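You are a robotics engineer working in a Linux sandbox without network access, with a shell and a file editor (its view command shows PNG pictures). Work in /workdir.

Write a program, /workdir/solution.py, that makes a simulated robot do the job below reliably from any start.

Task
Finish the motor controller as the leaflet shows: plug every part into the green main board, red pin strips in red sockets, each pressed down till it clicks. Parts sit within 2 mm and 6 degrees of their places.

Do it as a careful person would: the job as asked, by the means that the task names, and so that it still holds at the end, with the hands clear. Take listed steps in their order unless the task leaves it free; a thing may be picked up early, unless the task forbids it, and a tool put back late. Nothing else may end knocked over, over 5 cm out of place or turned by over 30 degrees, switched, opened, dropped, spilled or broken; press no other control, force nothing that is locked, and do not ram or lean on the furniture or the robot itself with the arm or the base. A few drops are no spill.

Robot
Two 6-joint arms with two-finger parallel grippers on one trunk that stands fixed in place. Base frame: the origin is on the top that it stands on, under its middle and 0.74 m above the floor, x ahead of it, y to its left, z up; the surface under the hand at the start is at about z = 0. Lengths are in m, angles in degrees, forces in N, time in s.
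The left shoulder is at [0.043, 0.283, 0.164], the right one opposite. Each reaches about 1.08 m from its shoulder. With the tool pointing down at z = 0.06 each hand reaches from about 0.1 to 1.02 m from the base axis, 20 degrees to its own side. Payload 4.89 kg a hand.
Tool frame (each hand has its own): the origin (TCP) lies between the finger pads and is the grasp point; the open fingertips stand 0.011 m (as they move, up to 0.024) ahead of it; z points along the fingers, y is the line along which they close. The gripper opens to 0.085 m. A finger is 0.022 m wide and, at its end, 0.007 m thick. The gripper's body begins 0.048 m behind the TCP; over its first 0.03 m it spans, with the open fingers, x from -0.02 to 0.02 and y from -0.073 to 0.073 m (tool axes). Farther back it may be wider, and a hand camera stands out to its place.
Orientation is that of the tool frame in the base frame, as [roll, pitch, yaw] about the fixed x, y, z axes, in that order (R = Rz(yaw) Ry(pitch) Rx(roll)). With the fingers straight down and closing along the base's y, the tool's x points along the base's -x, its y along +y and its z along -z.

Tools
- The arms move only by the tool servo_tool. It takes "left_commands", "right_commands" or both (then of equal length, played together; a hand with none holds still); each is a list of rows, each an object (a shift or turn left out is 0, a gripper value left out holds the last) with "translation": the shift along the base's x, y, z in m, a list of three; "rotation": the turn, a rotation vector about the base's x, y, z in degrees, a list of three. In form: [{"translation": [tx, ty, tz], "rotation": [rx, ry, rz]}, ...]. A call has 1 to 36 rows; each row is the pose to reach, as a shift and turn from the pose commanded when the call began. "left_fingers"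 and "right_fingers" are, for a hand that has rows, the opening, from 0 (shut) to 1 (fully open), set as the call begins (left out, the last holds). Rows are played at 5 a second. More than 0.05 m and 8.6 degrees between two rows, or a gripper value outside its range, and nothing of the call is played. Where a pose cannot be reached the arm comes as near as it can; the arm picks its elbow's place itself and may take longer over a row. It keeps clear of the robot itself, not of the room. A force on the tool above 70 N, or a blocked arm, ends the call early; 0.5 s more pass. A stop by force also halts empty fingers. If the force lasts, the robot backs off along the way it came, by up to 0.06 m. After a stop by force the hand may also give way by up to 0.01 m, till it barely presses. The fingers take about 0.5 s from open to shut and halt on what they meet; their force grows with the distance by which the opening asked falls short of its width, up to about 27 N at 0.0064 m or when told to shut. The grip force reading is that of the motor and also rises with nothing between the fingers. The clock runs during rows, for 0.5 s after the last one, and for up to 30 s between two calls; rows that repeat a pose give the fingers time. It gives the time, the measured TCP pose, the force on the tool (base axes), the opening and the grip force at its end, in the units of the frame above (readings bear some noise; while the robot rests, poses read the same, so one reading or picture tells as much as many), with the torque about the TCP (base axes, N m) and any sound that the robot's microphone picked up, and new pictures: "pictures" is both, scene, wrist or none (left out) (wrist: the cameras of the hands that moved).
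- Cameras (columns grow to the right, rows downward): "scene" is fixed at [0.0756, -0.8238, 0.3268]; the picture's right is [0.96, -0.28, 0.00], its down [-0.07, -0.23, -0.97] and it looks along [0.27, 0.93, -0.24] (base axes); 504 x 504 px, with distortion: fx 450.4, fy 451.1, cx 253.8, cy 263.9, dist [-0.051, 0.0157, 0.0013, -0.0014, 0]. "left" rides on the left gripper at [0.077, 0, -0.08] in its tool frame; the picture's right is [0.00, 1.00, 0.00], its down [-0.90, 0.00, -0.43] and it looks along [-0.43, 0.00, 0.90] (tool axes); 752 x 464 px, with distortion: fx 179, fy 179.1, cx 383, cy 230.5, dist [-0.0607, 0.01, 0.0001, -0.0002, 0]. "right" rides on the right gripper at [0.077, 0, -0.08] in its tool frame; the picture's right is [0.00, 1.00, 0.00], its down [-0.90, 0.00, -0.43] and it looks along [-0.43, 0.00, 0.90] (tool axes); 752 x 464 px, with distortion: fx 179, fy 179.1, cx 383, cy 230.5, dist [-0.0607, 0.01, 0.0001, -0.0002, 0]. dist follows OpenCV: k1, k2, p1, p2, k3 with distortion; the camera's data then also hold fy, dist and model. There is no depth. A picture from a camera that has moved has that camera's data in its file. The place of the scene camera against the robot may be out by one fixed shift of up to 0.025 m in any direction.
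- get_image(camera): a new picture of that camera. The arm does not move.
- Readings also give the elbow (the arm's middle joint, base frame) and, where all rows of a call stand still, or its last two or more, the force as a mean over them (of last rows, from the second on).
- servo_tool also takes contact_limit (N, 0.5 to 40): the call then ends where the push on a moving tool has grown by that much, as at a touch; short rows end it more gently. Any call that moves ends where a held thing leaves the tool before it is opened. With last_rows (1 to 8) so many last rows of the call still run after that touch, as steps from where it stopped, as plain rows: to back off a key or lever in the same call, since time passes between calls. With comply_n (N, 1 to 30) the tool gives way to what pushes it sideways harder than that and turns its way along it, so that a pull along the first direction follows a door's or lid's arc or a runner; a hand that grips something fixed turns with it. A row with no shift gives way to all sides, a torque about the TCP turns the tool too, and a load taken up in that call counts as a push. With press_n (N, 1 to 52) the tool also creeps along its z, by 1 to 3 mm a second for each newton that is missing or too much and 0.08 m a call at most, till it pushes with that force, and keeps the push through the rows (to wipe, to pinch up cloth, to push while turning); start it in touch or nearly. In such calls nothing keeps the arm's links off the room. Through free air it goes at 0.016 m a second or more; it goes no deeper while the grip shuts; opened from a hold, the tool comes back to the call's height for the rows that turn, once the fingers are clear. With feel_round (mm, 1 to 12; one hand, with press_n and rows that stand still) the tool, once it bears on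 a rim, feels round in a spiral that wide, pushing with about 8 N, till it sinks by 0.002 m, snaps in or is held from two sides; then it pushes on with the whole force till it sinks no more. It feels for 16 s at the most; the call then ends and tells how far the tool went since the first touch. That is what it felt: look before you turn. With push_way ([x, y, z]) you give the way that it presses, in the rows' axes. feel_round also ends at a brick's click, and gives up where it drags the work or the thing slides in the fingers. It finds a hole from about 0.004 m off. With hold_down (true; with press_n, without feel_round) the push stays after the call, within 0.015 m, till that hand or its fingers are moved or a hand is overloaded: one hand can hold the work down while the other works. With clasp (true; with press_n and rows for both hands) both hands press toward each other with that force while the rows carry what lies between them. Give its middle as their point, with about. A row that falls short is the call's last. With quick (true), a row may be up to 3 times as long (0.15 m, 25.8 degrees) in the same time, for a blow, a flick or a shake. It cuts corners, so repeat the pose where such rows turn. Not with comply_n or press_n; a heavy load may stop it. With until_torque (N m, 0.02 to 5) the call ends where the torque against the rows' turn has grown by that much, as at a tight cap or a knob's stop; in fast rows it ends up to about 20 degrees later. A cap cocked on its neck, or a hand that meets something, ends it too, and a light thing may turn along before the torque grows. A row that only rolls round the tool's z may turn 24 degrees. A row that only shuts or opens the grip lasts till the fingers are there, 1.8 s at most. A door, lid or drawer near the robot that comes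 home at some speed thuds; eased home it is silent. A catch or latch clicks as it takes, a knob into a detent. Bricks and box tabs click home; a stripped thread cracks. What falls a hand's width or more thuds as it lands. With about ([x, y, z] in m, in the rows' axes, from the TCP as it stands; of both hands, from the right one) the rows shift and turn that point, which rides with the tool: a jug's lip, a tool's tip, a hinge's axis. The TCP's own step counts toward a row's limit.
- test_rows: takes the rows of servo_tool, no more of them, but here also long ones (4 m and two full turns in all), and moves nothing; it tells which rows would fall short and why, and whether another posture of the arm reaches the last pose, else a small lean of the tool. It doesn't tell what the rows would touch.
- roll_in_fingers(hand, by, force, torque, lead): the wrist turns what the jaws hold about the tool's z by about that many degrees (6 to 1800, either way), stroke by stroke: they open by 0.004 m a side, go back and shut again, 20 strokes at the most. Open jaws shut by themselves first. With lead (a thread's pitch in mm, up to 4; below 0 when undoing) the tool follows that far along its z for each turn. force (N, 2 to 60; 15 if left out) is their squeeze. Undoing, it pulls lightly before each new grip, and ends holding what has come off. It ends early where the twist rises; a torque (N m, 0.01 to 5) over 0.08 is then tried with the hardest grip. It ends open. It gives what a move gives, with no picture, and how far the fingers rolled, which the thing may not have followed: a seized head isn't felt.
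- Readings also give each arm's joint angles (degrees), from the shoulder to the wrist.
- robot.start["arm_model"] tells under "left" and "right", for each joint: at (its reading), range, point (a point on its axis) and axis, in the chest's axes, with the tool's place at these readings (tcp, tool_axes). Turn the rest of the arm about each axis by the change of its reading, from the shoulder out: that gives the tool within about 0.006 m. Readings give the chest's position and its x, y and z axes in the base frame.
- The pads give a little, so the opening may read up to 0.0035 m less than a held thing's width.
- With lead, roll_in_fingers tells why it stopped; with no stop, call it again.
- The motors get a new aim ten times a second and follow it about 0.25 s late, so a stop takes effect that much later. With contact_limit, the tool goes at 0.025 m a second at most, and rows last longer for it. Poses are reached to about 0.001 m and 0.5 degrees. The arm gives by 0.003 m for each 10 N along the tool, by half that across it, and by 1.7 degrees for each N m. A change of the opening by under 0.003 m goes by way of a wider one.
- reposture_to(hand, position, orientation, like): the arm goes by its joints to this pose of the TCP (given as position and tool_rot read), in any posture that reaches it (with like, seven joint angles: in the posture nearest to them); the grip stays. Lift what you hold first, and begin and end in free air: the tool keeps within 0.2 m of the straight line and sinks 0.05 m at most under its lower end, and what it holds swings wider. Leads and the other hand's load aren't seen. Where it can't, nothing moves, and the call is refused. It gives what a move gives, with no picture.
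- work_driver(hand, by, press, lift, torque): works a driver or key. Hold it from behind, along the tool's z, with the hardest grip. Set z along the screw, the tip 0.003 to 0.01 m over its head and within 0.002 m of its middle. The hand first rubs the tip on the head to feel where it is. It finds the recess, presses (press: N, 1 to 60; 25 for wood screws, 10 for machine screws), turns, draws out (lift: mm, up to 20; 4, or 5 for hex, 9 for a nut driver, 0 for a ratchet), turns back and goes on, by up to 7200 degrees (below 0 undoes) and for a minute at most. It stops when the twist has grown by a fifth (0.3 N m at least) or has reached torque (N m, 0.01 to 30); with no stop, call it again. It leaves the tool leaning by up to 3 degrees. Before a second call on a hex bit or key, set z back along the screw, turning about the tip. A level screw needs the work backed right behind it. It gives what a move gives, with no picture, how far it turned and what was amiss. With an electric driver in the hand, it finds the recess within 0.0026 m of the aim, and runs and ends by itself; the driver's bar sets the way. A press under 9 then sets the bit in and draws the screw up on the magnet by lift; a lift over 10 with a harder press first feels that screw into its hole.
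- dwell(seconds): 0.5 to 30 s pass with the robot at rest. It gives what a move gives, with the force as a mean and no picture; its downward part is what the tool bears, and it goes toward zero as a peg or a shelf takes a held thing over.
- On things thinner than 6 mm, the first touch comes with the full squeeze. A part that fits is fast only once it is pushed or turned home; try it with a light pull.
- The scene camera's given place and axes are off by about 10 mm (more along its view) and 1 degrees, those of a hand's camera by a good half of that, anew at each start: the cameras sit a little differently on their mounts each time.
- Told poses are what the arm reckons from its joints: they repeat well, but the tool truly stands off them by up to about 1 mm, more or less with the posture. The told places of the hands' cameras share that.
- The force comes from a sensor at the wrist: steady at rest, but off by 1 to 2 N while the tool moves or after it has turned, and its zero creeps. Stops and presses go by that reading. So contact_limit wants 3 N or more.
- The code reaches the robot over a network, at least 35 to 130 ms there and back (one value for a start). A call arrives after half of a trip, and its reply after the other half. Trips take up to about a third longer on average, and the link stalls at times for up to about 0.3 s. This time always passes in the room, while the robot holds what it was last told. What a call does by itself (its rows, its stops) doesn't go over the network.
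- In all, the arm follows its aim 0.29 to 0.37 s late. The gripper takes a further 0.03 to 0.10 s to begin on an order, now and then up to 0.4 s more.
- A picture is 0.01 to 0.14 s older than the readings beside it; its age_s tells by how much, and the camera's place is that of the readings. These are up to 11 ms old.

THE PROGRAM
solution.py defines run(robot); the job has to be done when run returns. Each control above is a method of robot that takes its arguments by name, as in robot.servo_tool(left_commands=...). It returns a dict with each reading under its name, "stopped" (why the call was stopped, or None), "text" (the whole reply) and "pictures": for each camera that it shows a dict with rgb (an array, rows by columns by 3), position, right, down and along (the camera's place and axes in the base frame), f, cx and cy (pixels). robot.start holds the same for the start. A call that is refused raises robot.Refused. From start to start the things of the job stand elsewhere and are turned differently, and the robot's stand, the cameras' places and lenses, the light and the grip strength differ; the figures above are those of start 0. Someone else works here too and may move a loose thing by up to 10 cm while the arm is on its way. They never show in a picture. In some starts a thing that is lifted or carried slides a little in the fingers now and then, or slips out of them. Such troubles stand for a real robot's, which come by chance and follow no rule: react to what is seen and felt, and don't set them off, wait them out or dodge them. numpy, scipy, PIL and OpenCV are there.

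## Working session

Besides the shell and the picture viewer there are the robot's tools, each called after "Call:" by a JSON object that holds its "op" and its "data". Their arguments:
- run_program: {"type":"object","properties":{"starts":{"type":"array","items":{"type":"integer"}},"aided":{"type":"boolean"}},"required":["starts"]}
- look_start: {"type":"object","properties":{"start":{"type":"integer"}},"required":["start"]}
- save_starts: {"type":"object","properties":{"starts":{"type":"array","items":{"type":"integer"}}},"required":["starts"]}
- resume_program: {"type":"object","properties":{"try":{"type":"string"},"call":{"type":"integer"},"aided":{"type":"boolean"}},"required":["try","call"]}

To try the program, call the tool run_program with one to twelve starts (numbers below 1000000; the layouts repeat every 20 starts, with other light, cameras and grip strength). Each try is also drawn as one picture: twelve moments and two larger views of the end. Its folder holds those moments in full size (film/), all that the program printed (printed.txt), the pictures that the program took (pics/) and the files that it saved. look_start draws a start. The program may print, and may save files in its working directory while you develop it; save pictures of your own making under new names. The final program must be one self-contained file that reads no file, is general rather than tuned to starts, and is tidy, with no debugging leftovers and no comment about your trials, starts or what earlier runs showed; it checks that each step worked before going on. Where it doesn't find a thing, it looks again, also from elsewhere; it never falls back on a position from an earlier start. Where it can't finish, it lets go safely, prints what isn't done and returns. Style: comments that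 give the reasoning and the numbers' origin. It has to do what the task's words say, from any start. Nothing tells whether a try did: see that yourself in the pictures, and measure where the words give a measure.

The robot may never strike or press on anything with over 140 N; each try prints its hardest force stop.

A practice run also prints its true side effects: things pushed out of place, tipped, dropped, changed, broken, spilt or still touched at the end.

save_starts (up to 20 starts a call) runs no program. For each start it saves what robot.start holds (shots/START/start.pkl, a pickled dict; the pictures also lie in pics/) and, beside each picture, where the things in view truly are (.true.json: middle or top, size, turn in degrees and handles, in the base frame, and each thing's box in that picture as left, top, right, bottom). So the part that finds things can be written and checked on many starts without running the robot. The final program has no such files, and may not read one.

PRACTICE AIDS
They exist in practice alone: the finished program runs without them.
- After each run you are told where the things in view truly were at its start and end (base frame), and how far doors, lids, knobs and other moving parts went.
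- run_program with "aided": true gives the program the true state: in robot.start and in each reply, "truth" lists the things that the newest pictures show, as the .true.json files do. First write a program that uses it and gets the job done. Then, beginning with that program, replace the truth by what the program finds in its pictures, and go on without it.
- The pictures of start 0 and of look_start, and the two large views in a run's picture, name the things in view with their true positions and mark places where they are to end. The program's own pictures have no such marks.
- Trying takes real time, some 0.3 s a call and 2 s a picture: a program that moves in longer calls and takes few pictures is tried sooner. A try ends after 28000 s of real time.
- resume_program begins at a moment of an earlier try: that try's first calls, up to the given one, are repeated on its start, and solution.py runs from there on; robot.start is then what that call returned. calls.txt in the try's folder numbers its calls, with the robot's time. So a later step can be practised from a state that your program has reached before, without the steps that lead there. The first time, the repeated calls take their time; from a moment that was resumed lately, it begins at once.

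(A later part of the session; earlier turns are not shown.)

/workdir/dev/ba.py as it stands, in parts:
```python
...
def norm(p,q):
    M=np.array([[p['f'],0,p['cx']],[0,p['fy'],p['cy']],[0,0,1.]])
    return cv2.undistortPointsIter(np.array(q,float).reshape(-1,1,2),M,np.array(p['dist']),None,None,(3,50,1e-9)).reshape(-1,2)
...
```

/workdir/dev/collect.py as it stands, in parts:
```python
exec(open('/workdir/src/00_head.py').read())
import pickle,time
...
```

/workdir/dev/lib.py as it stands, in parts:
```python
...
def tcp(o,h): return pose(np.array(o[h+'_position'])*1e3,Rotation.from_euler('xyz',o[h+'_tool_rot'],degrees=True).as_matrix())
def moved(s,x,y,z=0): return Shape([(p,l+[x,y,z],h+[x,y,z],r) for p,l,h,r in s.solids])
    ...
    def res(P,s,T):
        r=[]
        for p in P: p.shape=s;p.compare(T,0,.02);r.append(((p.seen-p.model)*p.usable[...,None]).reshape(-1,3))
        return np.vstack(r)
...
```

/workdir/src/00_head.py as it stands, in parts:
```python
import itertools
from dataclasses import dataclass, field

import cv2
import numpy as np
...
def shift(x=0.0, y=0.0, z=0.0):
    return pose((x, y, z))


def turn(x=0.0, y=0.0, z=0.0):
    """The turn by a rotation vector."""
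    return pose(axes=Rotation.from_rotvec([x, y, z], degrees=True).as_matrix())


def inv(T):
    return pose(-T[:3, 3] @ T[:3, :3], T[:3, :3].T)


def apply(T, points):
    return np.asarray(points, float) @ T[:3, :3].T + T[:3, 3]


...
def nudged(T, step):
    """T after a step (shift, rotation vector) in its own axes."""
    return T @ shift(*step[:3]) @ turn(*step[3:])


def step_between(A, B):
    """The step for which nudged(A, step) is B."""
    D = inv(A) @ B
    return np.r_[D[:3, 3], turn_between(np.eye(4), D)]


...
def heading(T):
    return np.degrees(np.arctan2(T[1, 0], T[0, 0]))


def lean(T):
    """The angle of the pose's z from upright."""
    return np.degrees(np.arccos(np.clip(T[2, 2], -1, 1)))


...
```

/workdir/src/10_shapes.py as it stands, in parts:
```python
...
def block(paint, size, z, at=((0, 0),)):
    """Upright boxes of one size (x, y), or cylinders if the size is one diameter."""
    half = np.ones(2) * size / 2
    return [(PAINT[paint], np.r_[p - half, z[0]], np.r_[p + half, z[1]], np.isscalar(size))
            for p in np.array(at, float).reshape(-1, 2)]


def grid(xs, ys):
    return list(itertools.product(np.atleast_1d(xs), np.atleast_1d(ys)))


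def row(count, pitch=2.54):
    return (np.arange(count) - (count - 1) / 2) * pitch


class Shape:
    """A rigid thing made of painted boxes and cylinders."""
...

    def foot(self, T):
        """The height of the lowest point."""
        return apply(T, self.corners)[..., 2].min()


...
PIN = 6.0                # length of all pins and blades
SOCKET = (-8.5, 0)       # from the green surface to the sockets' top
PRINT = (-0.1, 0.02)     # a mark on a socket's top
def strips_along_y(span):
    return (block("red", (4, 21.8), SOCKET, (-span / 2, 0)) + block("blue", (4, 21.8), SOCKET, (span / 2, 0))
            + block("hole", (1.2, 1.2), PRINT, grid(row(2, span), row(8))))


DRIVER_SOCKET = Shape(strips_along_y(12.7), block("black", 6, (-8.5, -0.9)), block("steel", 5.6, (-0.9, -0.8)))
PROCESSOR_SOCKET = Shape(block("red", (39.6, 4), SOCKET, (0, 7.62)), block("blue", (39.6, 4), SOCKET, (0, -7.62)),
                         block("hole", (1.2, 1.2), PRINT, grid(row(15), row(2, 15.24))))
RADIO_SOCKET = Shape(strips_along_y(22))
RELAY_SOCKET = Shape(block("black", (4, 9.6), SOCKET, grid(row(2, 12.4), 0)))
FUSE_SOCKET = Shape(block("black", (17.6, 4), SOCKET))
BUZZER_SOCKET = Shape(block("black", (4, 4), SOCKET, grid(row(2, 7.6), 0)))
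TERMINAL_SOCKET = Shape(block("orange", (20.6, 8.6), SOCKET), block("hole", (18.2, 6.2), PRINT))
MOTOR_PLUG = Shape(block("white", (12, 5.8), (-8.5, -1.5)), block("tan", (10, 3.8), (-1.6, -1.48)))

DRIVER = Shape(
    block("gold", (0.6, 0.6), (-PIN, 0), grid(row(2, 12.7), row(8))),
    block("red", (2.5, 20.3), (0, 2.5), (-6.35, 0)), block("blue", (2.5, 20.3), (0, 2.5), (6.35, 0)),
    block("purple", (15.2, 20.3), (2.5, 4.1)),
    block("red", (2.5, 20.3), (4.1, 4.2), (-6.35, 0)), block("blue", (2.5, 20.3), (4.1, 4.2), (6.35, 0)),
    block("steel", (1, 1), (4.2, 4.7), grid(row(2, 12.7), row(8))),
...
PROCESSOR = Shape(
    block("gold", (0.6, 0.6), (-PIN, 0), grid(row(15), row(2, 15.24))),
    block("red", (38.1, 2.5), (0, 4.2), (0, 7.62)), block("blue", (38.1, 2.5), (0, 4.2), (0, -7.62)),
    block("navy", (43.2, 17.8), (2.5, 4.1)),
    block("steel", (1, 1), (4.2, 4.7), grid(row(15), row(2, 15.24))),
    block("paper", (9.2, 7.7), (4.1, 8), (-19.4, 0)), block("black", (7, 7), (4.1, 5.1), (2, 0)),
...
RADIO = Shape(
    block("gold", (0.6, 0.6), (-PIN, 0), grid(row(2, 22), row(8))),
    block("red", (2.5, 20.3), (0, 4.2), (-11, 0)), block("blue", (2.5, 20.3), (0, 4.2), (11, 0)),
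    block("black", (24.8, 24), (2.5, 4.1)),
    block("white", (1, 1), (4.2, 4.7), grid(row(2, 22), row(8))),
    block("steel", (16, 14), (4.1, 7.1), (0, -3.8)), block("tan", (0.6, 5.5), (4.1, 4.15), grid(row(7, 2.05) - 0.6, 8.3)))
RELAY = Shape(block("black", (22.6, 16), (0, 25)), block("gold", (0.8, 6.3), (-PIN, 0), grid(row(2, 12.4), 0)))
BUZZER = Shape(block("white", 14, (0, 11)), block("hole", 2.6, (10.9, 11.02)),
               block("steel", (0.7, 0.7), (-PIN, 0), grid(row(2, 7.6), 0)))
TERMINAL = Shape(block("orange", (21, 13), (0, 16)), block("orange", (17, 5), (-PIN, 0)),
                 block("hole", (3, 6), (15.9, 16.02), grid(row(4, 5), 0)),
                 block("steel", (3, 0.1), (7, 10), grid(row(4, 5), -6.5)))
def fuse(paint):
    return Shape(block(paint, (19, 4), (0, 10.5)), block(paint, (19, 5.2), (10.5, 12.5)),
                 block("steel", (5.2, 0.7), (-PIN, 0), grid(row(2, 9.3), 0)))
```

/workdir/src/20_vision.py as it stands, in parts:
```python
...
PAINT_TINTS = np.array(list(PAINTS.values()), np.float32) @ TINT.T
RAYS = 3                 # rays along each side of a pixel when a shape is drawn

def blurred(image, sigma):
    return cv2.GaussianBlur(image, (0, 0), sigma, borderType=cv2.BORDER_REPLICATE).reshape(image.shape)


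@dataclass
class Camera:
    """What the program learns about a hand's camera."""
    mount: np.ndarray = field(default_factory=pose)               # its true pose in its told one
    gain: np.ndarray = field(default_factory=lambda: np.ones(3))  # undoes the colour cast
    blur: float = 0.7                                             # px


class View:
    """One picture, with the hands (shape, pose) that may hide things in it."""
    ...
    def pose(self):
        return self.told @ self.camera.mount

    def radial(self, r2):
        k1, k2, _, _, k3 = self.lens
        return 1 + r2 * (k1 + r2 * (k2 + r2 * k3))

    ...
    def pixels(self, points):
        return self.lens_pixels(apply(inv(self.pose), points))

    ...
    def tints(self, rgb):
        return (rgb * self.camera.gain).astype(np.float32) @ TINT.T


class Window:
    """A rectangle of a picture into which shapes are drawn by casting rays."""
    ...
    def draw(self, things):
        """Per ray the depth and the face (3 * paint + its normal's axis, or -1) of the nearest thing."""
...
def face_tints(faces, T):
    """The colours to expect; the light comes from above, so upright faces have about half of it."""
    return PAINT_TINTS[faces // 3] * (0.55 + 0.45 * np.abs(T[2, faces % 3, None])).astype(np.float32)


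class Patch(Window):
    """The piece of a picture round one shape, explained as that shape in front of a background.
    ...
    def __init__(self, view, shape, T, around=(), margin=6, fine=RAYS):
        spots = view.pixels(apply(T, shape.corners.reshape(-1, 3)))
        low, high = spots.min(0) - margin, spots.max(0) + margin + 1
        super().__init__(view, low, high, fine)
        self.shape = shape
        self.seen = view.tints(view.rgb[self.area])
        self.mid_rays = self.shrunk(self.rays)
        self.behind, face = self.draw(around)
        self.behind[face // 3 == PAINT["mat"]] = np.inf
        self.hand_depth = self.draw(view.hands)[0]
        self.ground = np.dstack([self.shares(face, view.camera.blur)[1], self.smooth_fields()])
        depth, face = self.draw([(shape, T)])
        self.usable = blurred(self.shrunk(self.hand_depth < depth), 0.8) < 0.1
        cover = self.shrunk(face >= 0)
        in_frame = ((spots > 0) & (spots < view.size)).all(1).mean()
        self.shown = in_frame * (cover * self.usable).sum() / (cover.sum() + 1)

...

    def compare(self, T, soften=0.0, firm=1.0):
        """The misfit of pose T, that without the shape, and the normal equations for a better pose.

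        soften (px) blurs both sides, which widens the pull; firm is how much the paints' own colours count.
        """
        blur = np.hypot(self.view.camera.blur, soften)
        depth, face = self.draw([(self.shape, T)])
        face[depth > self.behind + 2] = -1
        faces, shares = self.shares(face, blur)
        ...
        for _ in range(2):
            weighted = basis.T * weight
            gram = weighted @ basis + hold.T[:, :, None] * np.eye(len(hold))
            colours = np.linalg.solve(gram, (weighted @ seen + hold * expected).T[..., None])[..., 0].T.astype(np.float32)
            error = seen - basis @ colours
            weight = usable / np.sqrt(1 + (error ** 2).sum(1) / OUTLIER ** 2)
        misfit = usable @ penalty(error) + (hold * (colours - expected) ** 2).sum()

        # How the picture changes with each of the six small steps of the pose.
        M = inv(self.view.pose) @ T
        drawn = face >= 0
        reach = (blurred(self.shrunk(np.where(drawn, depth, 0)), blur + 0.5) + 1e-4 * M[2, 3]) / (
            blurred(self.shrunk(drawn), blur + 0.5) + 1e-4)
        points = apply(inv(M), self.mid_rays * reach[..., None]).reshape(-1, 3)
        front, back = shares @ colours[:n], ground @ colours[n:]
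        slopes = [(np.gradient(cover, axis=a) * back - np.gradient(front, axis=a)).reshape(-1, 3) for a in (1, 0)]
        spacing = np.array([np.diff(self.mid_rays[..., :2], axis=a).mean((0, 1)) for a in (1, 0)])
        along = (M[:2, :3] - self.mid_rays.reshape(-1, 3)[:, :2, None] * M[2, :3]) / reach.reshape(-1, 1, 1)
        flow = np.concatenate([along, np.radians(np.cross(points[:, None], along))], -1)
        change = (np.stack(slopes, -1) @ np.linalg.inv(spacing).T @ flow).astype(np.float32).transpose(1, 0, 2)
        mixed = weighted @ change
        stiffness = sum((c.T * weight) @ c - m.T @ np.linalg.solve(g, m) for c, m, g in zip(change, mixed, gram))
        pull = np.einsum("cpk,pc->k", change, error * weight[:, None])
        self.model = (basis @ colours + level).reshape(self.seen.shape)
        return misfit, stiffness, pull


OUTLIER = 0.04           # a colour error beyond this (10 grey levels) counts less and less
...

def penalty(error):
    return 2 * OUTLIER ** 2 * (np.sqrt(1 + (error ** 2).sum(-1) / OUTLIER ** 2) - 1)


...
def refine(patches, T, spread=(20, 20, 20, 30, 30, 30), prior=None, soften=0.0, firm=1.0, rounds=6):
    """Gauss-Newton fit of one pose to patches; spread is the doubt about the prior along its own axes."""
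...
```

```bash
cd /workdir; python3 - <<'E'
s=open('src/10_shapes.py').read()
s=s.replace("SOCKET = (-8.5, 0) ","SOCKET = (-8.1, 0) ").replace("(4, 21.8)","(4, 21.7)").replace("(39.6, 4)","(39.5, 4)").replace("(1.2, 1.2)","(1.1, 1.1)")
s=s.replace('block("black", 6, (-8.5, -0.9)), block("steel", 5.6, (-0.9, -0.8))','block("navy", 6, (-8.1, -1.5)), block("steel", 5.8, (-1.5, -1.45))')
s=s.replace("(4, 9.6), SOCKET, grid(row(2, 12.4)","(3.9, 9.3), SOCKET, grid(row(2, 12.7)").replace("(17.6, 4)","(17.8, 3.9)").replace("(4, 4), SOCKET","(3.9, 3.9), SOCKET").replace("(20.6, 8.6)","(20.8, 8.6)").replace("(18.2, 6.2)","(18.2, 6)").replace("(12, 5.8), (-8.5","(12, 6), (-8.1").replace("(10, 3.8)","(10, 4)")
s=s.replace('''    def foot(self, T):''','''    def moved(self, x, y):
        return [(paint, low + (x, y, 0), high + (x, y, 0), is_round) for paint, low, high, is_round in self.solids]

    def foot(self, T):''')
s+='''MAT_TOP = 8.0            # heights above the table
SOCKET_TOP = 33.1
BOARD_PLATES = Shape(block("plate", (200, 144), (MAT_TOP - SOCKET_TOP, -19)), block("green", (170, 118), (-9.7, -8.1)))
MOTOR_PLUGS = grid(row(4, 40), 52)


def tip_depth(opening):
    """How far the fingertips stand ahead of the TCP: 11 mm when open, 24 when shut, on an arc between."""
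    return np.sqrt(57.5 ** 2 - (opening / 2 - 5.5) ** 2) - 33


def hand_shape(opening):
    """The hand in the tool frame, the two fingertips first."""
    tip, inner = tip_depth(opening), opening / 2

    def pair(width, y0, y1, z):
        return block("black", (width, y1 - y0), z, grid(0, row(2, y0 + y1)))

    return Shape(pair(22, inner, inner + 7, (tip - 44, tip)),                      # pads
                 pair(22, inner + 7, inner + 12.5, (tip - 44, tip - 6)),           # their backs
                 pair(30, inner + 1, inner + 34, (tip - 62, tip - 40)),            # knuckles
                 pair(40, min(inner + 1, 12), 73, (-84, tip - 58)),                # links
                 block("black", (40, 88), (-110, -48)),                            # palm
                 block("black", 78, (-290, -107)),                                 # body and wrist
                 block("black", (30, 36), (-130, -91), (-42, 0)),                  # cable box
                 block("black", (70, 40), (-136, -88), (72, 0)))                   # camera and bracket


'''
open('src/10_shapes.py','w').write(s)
E
cat > src/15_kinds.py <<'E'
@dataclass(eq=False)
class Kind:
    """One kind of part."""
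    name: str
    shape: Shape
    socket: Shape
    places: list             # of its sockets on the board


KINDS = [
    Kind("stepper driver", DRIVER, DRIVER_SOCKET, grid(row(4, 40), 33)),
    Kind("processor board", PROCESSOR, PROCESSOR_SOCKET, [(-48, -5)]),
    Kind("radio module", RADIO, RADIO_SOCKET, [(14, -5)]),
    Kind("relay", RELAY, RELAY_SOCKET, [(60, -5)]),
    Kind("red blade fuse", fuse("red"), FUSE_SOCKET, [(-58, -42)]),
    Kind("yellow blade fuse", fuse("yellow"), FUSE_SOCKET, [(-16, -42)]),
    Kind("buzzer", BUZZER, BUZZER_SOCKET, [(17, -42)]),
    Kind("terminal block", TERMINAL, TERMINAL_SOCKET, [(50, -42)])]


E
cat > src/30_scene.py <<'E'
# ------------------------------------------------------------------ board, mat and leaflet

BENCH = np.array([[20, -660], [720, 660]])       # corners (x, y) of the area in which things are looked for


def top_view(views, height, cell):
    """The bench from above (rows along x, columns along y), each cell from the nearest free view."""
    points = np.stack(np.meshgrid(*(np.arange(a, b, cell) for a, b in BENCH.T), height, indexing="ij"), -1)[:, :, 0]
    image, nearest = np.zeros(points.shape, np.float32), np.full(points.shape[:2], np.inf)
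    for view in views:
        spots = view.pixels(points).astype(np.float32)
        distance = np.linalg.norm(points - view.pose[:3, 3], axis=-1)
        better = (distance < nearest) & (cv2.remap(view.free, spots, None, cv2.INTER_NEAREST) > 0)
        rgb = cv2.remap(blurred(view.rgb, cell / 3), spots, None, cv2.INTER_LINEAR, borderMode=cv2.BORDER_REPLICATE)
        image[better], nearest[better] = view.tints(rgb[better]), distance[better]
    unseen = np.isinf(nearest)
    return image[tuple(ndimage.distance_transform_edt(unseen, return_distances=False, return_indices=True))]


def match_plan(image, cell, shape, size, yaws):
    """Where the shape's plan, size (x, y) large, fits a top view best: x, y and yaw."""
    order = np.argsort(shape.high[:, 2])
    best = (-np.inf,)
    for yaw in yaws:
        T = turn(z=yaw)
        half = np.ceil(np.abs(T[:2, :2]) @ size / 2 / cell).astype(int)
        plan = np.zeros((*(2 * half + 1) * 4, 4), np.float32)
        for i in order:
            outline = (apply(T, shape.corners[i, [0, 2, 6, 4]])[:, :2] / cell + half) * 4 + 1.5
            cv2.fillConvexPoly(plan, np.rint(outline[:, ::-1]).astype(np.int32), [*PAINT_TINTS[shape.paint[i]].tolist(), 1])
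        plan = cv2.resize(plan, None, fx=0.25, fy=0.25, interpolation=cv2.INTER_AREA)
        plan = plan[..., :3] - plan[..., 3:] * plan[..., :3].sum((0, 1)) / plan[..., 3].sum()
        _, score, _, at = cv2.minMaxLoc(cv2.matchTemplate(image, plan, cv2.TM_CCORR))
        best = max(best, (score, *(BENCH[0] + (at[::-1] + half) * cell), yaw))
    return best[1:]


@dataclass(eq=False)
class Site:
    """One socket of the board."""
    kind: Kind
    place: tuple
    filled: bool = False

    def solids(self):
        return self.kind.socket.moved(*self.place) + (self.kind.shape.moved(*self.place) if self.filled else [])


class Board:
    def __init__(self):
        self.sites = [Site(kind, place) for kind in KINDS for place in kind.places]
        self.pose = None

    def landmarks(self):
        return [Shape(site.solids()) for site in self.sites] + [Shape(MOTOR_PLUG.moved(*at)) for at in MOTOR_PLUGS]

    def shape(self):
        return Shape(BOARD_PLATES.solids, *(mark.solids for mark in self.landmarks()))

    def seat(self, site):
        return self.pose @ shift(*site.place)

    def search(self, views):
        """The board's rough pose, wherever it lies in these views."""
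        shape, size = self.shape(), BOARD_PLATES.size[:2]
        _, _, yaw = match_plan(top_view(views, SOCKET_TOP - 4, 5), 5, shape, size, range(0, 180, 6))
        # The green oblong gives the yaw but for a half turn; the sockets, seen without the green, settle that.
        image = top_view(views, SOCKET_TOP, 2.5)
        x, y, yaw = match_plan(image - blurred(image, 3), 2.5, shape, size, np.add.outer([yaw, yaw + 180], row(9, 2)).ravel())
        return shift(x, y, SOCKET_TOP) @ turn(z=yaw)

    def fit(self, view, T):
        """The board's pose in one view from a guess within a few mm, or None if it isn't there."""
        marks = self.landmarks()
        for soften, margin, fine in ((2.0, 10, 1), (1.0, 6, 2), (0.0, 4, RAYS)):
            patches = [p for p in (Patch(view, mark, T, (), margin, fine) for mark in marks) if p.shown > 0.8]
            if len(patches) < 4:
                return None
            T = refine(patches, T, (10, 10, 3, 1, 1, 5), soften=soften, firm=0.03 + soften / 2).pose
        return T if np.median([p.likeness(T) for p in patches]) > 0.5 else None


def calibrate(camera, sightings):
    """Finds the camera's mount from the board's pose in views from several sides; returns the board's pose."""
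    seen = [(view.told, inv(view.pose) @ T) for view, T in sightings]
    first = sightings[0][1]

    def errors(x):
        mount, board = nudged(pose(), x[:6]), nudged(first, x[6:])
        # Told camera places scatter by about 0.2 mm and their axes by 0.05 degrees.
        rows = [step_between(told @ mount, board @ inv(M)) / np.repeat([0.2, 0.07], 3) for told, M in seen]
        return np.r_[np.ravel(rows), x[:6] / np.repeat([6, 1], 3), (board[2, 3] - SOCKET_TOP) / 0.5]

    solution = least_squares(errors, np.zeros(12), loss="soft_l1", f_scale=2)
    camera.mount = nudged(pose(), solution.x[:6])
    camera.res = solution.fun
    return nudged(first, solution.x[6:])


E
python3 - <<'E'
s=open('/workdir/src/20_vision.py').read()
s=s.replace('''    def radial(self, r2):''','''    @cached_property
    def free(self):
        """1 where no hand is in the way."""
        return (Window(self, (0, 0), self.size, 1).draw(self.hands)[1] < 0).astype(np.uint8)

    def radial(self, r2):''')
a=s.index("    def compare(self");b=s.index("        # How the picture changes")
s=s[:a]+'''    def explain(self, seen, basis, expected, hold):
        """The colours with which the basis images add up to the picture; hold ties them to those expected."""
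        usable = weight = self.usable.ravel().astype(np.float32)
        for _ in range(2):
            weighted = basis.T * weight
            gram = weighted @ basis + hold.T[:, :, None] * np.eye(len(hold))
            colours = np.linalg.solve(gram, (weighted @ seen + hold * expected).T[..., None])[..., 0].T.astype(np.float32)
            error = seen - basis @ colours
            size = np.sqrt(1 + (error ** 2).sum(1) / OUTLIER ** 2)
            used, weight = weight, usable / size
        misfit = 2 * OUTLIER ** 2 * usable @ (size - 1) + (hold * (colours - expected) ** 2).sum()
        return misfit, colours, error, used, gram

    @cached_property
    def empty_misfit(self):
        """The misfit of the background alone."""
        basis = blurred(self.ground, 0.7).reshape(-1, self.ground.shape[-1])
        nothing = np.zeros((basis.shape[1], 3))
        return self.explain(blurred(self.seen, 0.7).reshape(-1, 3) - self.level, basis, nothing, nothing + 0.3)[0]

    def likeness(self, T):
        """The share of what stands out from the background that the shape at T accounts for."""
        return 1 - self.compare(T, 0.7, 0.3)[0] / (self.empty_misfit + 1e-9)

    def compare(self, T, soften=0.0, firm=1.0):
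        """The misfit of pose T and the normal equations for a better one.

        soften (px) blurs both sides, which widens the pull; firm is how much the paints' own colours count.
        """
        blur = np.hypot(BLUR, soften)
        depth, face = self.draw([(self.shape, T)])
        face[depth > self.behind + 2] = -1
        faces, shares = self.shares(face, blur)
        n, cover = len(faces), shares.sum(-1, keepdims=True)
        seen, ground = (blurred(self.seen, soften), blurred(self.ground, soften)) if soften else (self.seen, self.ground)
        basis = np.dstack([shares, (1 - cover) * ground]).reshape(cover.size, -1)
        expected = np.zeros((basis.shape[1], 3))
        expected[:n] = face_tints(faces, T) - self.level
        hold = np.full(expected.shape, 0.3)
        hold[:n] += firm * shares[self.usable].sum(0)[:, None] * [0.15, 0.7, 0.7]
        misfit, colours, error, weight, gram = self.explain(seen.reshape(-1, 3) - self.level, basis, expected, hold)

'''+s[b:]
s=s.replace("mixed = weighted @ change","mixed = (basis.T * weight) @ change").replace("colours + level)","colours + self.level)")
s=s.replace("        self.mid_rays =","        self.level = np.median(self.seen, axis=(0, 1))\n        self.mid_rays =").replace("view.camera.blur","BLUR")
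s=s.replace("    blur: float = 0.7                                             # px\n","").replace("RAYS = 3 ","BLUR = 0.65              # px, the cameras' usual softness\nRAYS = 3 ")
a=s.index("def penalty");b=s.index("@dataclass\nclass Fit");s=s[:a]+s[b:]
open('/workdir/src/20_vision.py','w').write(s)
s=open('/workdir/src/00_head.py').read().replace("dataclass, field\n","dataclass, field\nfrom functools import cached_property\n");open('/workdir/src/00_head.py','w').write(s)
E
cat >> dev/lib.py <<'E'
def mkview(o,h,cam): return View(o['pictures'][h],cam,[(hand_shape(o[k+'_opening']*1e3),tcp(o,k)) for k in ('left','right')])
E
cat > dev/t_cal.py <<'E'
exec(open('/workdir/dev/lib.py').read())
for d in sys.argv[1:]:
    o=pickle.load(open(d+'/out.pkl','rb'));res={}
    for h in ('left','right'):
        t=time.time();cam=Camera();b=Board();V=[mkview(r,h,cam) for r in o[h]]
        T=b.search(V[1:2]);t1=time.time()-t;S=[]
        for v in V:
            F=b.fit(v,T)
            if F is None: print('miss',end=' ');F=b.fit(v,b.search([v]))
            if F is not None: S.append((v,F));T=calibrate(cam,S)
        print(d[-7:],h[0],len(S),step_between(pose(),cam.mount),T[:3,3],'%.2f %.2f'%(heading(T),lean(T)),'rms %.2f'%cam.res.std(),'like %.2f'%np.median([Patch(v,m,F).likeness(F) for m in b.landmarks()]),'t %.1f %.1f'%(t1,time.time()-t))
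        res[h]=(cam.mount,T)
    pickle.dump(res,open('dev/cal_'+d.split('/')[-1]+'.pkl','wb'))
E
python3 dev/t_cal.py runs/007_*
```

```text
miss miss miss _start1 l 1 [-0.01  1.43 -3.09 -0.01 -0.01 -0.  ] [331.82 124.05  33.08] -89.36 0.34 rms 0.16 like 0.17 t 0.5 3.2
miss miss miss Traceback (most recent call last):
  File "/workdir/dev/t_cal.py", line 11, in <module>
    print(d[-7:],h[0],len(S),step_between(pose(),cam.mount),T[:3,3],'%.2f %.2f'%(heading(T),lean(T)),'rms %.2f'%cam.res.std(),'like %.2f'%np.median([Patch(v,m,F).likeness(F) for m in b.landmarks()]),'t %.1f %.1f'%(t1,time.time()-t))
                                                                                                                ^^^^^^^
AttributeError: 'Camera' object has no attribute 'res'
```

```bash
cd /workdir && ls . src dev runs && cat src/00_head.py src/10_shapes.py src/15_kinds.py
```

```text
.:
dev
pics
runs
shots
solution.py
src
start0

dev:
__pycache__
arm.py
ba.py
board0.pkl
collect.py
geo.py
lib.py
t_cal.py

runs:
002_start1
003_start0
004_start0
005_start0
006_start0
007_start1
007_start18
007_start5
007_start6
007_start8
007_start9

src:
00_head.py
10_shapes.py
15_kinds.py
20_vision.py
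30_scene.py
import itertools
from dataclasses import dataclass, field
from functools import cached_property

import cv2
import numpy as np
from scipy import ndimage
from scipy.optimize import least_squares
from scipy.spatial.transform import Rotation


# ------------------------------------------------------------------ poses
# Lengths are in mm and angles in degrees; a pose is a 4 x 4 matrix.

def pose(place=(0, 0, 0), axes=np.eye(3)):
    out = np.eye(4)
    out[:3, :3], out[:3, 3] = axes, place
    return out


def shift(x=0.0, y=0.0, z=0.0):
    return pose((x, y, z))


def turn(x=0.0, y=0.0, z=0.0):
    """The turn by a rotation vector."""
    return pose(axes=Rotation.from_rotvec([x, y, z], degrees=True).as_matrix())


def inv(T):
    return pose(-T[:3, 3] @ T[:3, :3], T[:3, :3].T)


def apply(T, points):
    return np.asarray(points, float) @ T[:3, :3].T + T[:3, 3]


def placed(T, place):
    """The pose with the axes of T at another place."""
    return pose(place, T[:3, :3])


def turn_between(A, B):
    """The rotation vector, in the outer frame, that takes A's axes to B's."""
    return Rotation.from_matrix(B[:3, :3] @ A[:3, :3].T).as_rotvec(degrees=True)


def apart(A, B):
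    """Distance and angle between two poses."""
    return np.linalg.norm(A[:3, 3] - B[:3, 3]), np.linalg.norm(turn_between(A, B))


def nudged(T, step):
    """T after a step (shift, rotation vector) in its own axes."""
    return T @ shift(*step[:3]) @ turn(*step[3:])


def step_between(A, B):
    """The step for which nudged(A, step) is B."""
    D = inv(A) @ B
    return np.r_[D[:3, 3], turn_between(np.eye(4), D)]


def swing(a, b):
    """The rotation vector of the least turn that takes direction a to b."""
    axis = np.cross(a, b)
    size = np.linalg.norm(axis)
    return axis / max(size, 1e-9) * np.degrees(np.arctan2(size, np.dot(a, b)))


def heading(T):
    return np.degrees(np.arctan2(T[1, 0], T[0, 0]))


def lean(T):
    """The angle of the pose's z from upright."""
    return np.degrees(np.arccos(np.clip(T[2, 2], -1, 1)))


def wrap(angle):
    return (angle + 180) % 360 - 180


UP = np.array([0.0, 0.0, 1.0])
DOWN = turn(y=180)      # the tool pointing down, its camera toward the robot


def tool_down(x, y, z, yaw=0.0):
    return shift(x, y, z) @ turn(z=yaw) @ DOWN


# ------------------------------------------------------------------ shapes
# Sizes and colours are those of the kit, as close pictures of it show them.

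PAINTS = dict(
    mat=(126, 133, 142), pink=(200, 150, 160), paper=(195, 195, 190), plate=(70, 70, 75),
    green=(50, 125, 75), red=(180, 55, 55), blue=(55, 90, 175), purple=(95, 55, 135),
    navy=(45, 70, 145), fins=(35, 70, 125), black=(45, 45, 48), hole=(40, 35, 40),
    orange=(205, 115, 55), yellow=(205, 180, 55), white=(215, 215, 210), tan=(160, 140, 110),
    steel=(150, 148, 142), gold=(140, 125, 90))
PAINT = {name: number for number, name in enumerate(PAINTS)}
CORNERS = np.array(list(itertools.product((0, 1), repeat=3)))


def block(paint, size, z, at=((0, 0),)):
    """Upright boxes of one size (x, y), or cylinders if the size is one diameter."""
    half = np.ones(2) * size / 2
    return [(PAINT[paint], np.r_[p - half, z[0]], np.r_[p + half, z[1]], np.isscalar(size))
            for p in np.array(at, float).reshape(-1, 2)]


def grid(xs, ys):
    return list(itertools.product(np.atleast_1d(xs), np.atleast_1d(ys)))


def row(count, pitch=2.54):
    return (np.arange(count) - (count - 1) / 2) * pitch


class Shape:
    """A rigid thing made of painted boxes and cylinders."""

    def __init__(self, *blocks):
        self.solids = sum(blocks, [])
        self.paint, self.low, self.high, self.round = map(np.array, zip(*self.solids))
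        self.corners = self.low[:, None] + CORNERS * (self.high - self.low)[:, None]
        self.middle = (self.low.min(0) + self.high.max(0)) / 2
        self.size = self.high.max(0) - self.low.min(0)
        self.hull = self.middle + (CORNERS - 0.5) * self.size

    def moved(self, x, y):
        return [(paint, low + (x, y, 0), high + (x, y, 0), is_round) for paint, low, high, is_round in self.solids]

    def foot(self, T):
        """The height of the lowest point."""
        return apply(T, self.corners)[..., 2].min()


# A socket's frame, and that of its part when seated, has the board's axes and
# lies in the middle of the pins, level with the socket's top.
PIN = 6.0                # length of all pins and blades
SOCKET = (-8.1, 0)       # from the green surface to the sockets' top
PRINT = (-0.1, 0.02)     # a mark on a socket's top


def strips_along_y(span):
    return (block("red", (4, 21.7), SOCKET, (-span / 2, 0)) + block("blue", (4, 21.7), SOCKET, (span / 2, 0))
            + block("hole", (1.1, 1.1), PRINT, grid(row(2, span), row(8))))


DRIVER_SOCKET = Shape(strips_along_y(12.7), block("navy", 6, (-8.1, -1.5)), block("steel", 5.8, (-1.5, -1.45)))
PROCESSOR_SOCKET = Shape(block("red", (39.5, 4), SOCKET, (0, 7.62)), block("blue", (39.5, 4), SOCKET, (0, -7.62)),
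                         block("hole", (1.1, 1.1), PRINT, grid(row(15), row(2, 15.24))))
RADIO_SOCKET = Shape(strips_along_y(22))
RELAY_SOCKET = Shape(block("black", (3.9, 9.3), SOCKET, grid(row(2, 12.7), 0)))
FUSE_SOCKET = Shape(block("black", (17.8, 3.9), SOCKET))
BUZZER_SOCKET = Shape(block("black", (3.9, 3.9), SOCKET, grid(row(2, 7.6), 0)))
TERMINAL_SOCKET = Shape(block("orange", (20.8, 8.6), SOCKET), block("hole", (18.2, 6), PRINT))
MOTOR_PLUG = Shape(block("white", (12, 6), (-8.1, -1.5)), block("tan", (10, 4), (-1.6, -1.48)))

DRIVER = Shape(
    block("gold", (0.6, 0.6), (-PIN, 0), grid(row(2, 12.7), row(8))),
    block("red", (2.5, 20.3), (0, 2.5), (-6.35, 0)), block("blue", (2.5, 20.3), (0, 2.5), (6.35, 0)),
    block("purple", (15.2, 20.3), (2.5, 4.1)),
    block("red", (2.5, 20.3), (4.1, 4.2), (-6.35, 0)), block("blue", (2.5, 20.3), (4.1, 4.2), (6.35, 0)),
    block("steel", (1, 1), (4.2, 4.7), grid(row(2, 12.7), row(8))),
    block("white", (4, 4), (4.1, 5.6), (0, -7.8)),
    block("fins", (9, 9), (4.1, 7), (0, 1)), block("fins", (0.9, 9), (7, 15), grid(row(4, 2.7), 1)))
PROCESSOR = Shape(
    block("gold", (0.6, 0.6), (-PIN, 0), grid(row(15), row(2, 15.24))),
    block("red", (38.1, 2.5), (0, 4.2), (0, 7.62)), block("blue", (38.1, 2.5), (0, 4.2), (0, -7.62)),
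    block("navy", (43.2, 17.8), (2.5, 4.1)),
    block("steel", (1, 1), (4.2, 4.7), grid(row(15), row(2, 15.24))),
    block("paper", (9.2, 7.7), (4.1, 8), (-19.4, 0)), block("black", (7, 7), (4.1, 5.1), (2, 0)),
    block("white", (3.6, 4.4), (4.1, 5.8), (13, 0)))
RADIO = Shape(
    block("gold", (0.6, 0.6), (-PIN, 0), grid(row(2, 22), row(8))),
    block("red", (2.5, 20.3), (0, 4.2), (-11, 0)), block("blue", (2.5, 20.3), (0, 4.2), (11, 0)),
    block("black", (24.8, 24), (2.5, 4.1)),
    block("white", (1, 1), (4.2, 4.7), grid(row(2, 22), row(8))),
    block("steel", (16, 14), (4.1, 7.1), (0, -3.8)), block("tan", (0.6, 5.5), (4.1, 4.15), grid(row(7, 2.05) - 0.6, 8.3)))
RELAY = Shape(block("black", (22.6, 16), (0, 25)), block("gold", (0.8, 6.3), (-PIN, 0), grid(row(2, 12.4), 0)))
BUZZER = Shape(block("white", 14, (0, 11)), block("hole", 2.6, (10.9, 11.02)),
               block("steel", (0.7, 0.7), (-PIN, 0), grid(row(2, 7.6), 0)))
TERMINAL = Shape(block("orange", (21, 13), (0, 16)), block("orange", (17, 5), (-PIN, 0)),
                 block("hole", (3, 6), (15.9, 16.02), grid(row(4, 5), 0)),
                 block("steel", (3, 0.1), (7, 10), grid(row(4, 5), -6.5)))


def fuse(paint):
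    return Shape(block(paint, (19, 4), (0, 10.5)), block(paint, (19, 5.2), (10.5, 12.5)),
                 block("steel", (5.2, 0.7), (-PIN, 0), grid(row(2, 9.3), 0)))


MAT_TOP = 8.0            # heights above the table
SOCKET_TOP = 33.1
BOARD_PLATES = Shape(block("plate", (200, 144), (MAT_TOP - SOCKET_TOP, -19)), block("green", (170, 118), (-9.7, -8.1)))
MOTOR_PLUGS = grid(row(4, 40), 52)


def tip_depth(opening):
    """How far the fingertips stand ahead of the TCP: 11 mm when open, 24 when shut, on an arc between."""
    return np.sqrt(57.5 ** 2 - (opening / 2 - 5.5) ** 2) - 33


def hand_shape(opening):
    """The hand in the tool frame, the two fingertips first."""
    tip, inner = tip_depth(opening), opening / 2

    def pair(width, y0, y1, z):
        return block("black", (width, y1 - y0), z, grid(0, row(2, y0 + y1)))

    return Shape(pair(22, inner, inner + 7, (tip - 44, tip)),                      # pads
                 pair(22, inner + 7, inner + 12.5, (tip - 44, tip - 6)),           # their backs
                 pair(30, inner + 1, inner + 34, (tip - 62, tip - 40)),            # knuckles
                 pair(40, min(inner + 1, 12), 73, (-84, tip - 58)),                # links
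                 block("black", (40, 88), (-110, -48)),                            # palm
                 block("black", 78, (-290, -107)),                                 # body and wrist
                 block("black", (30, 36), (-130, -91), (-42, 0)),                  # cable box
                 block("black", (70, 40), (-136, -88), (72, 0)))                   # camera and bracket


@dataclass(eq=False)
class Kind:
    """One kind of part."""
    name: str
    shape: Shape
    socket: Shape
    places: list             # of its sockets on the board


KINDS = [
    Kind("stepper driver", DRIVER, DRIVER_SOCKET, grid(row(4, 40), 33)),
    Kind("processor board", PROCESSOR, PROCESSOR_SOCKET, [(-48, -5)]),
    Kind("radio module", RADIO, RADIO_SOCKET, [(14, -5)]),
    Kind("relay", RELAY, RELAY_SOCKET, [(60, -5)]),
    Kind("red blade fuse", fuse("red"), FUSE_SOCKET, [(-58, -42)]),
    Kind("yellow blade fuse", fuse("yellow"), FUSE_SOCKET, [(-16, -42)]),
    Kind("buzzer", BUZZER, BUZZER_SOCKET, [(17, -42)]),
    Kind("terminal block", TERMINAL, TERMINAL_SOCKET, [(50, -42)])]
```

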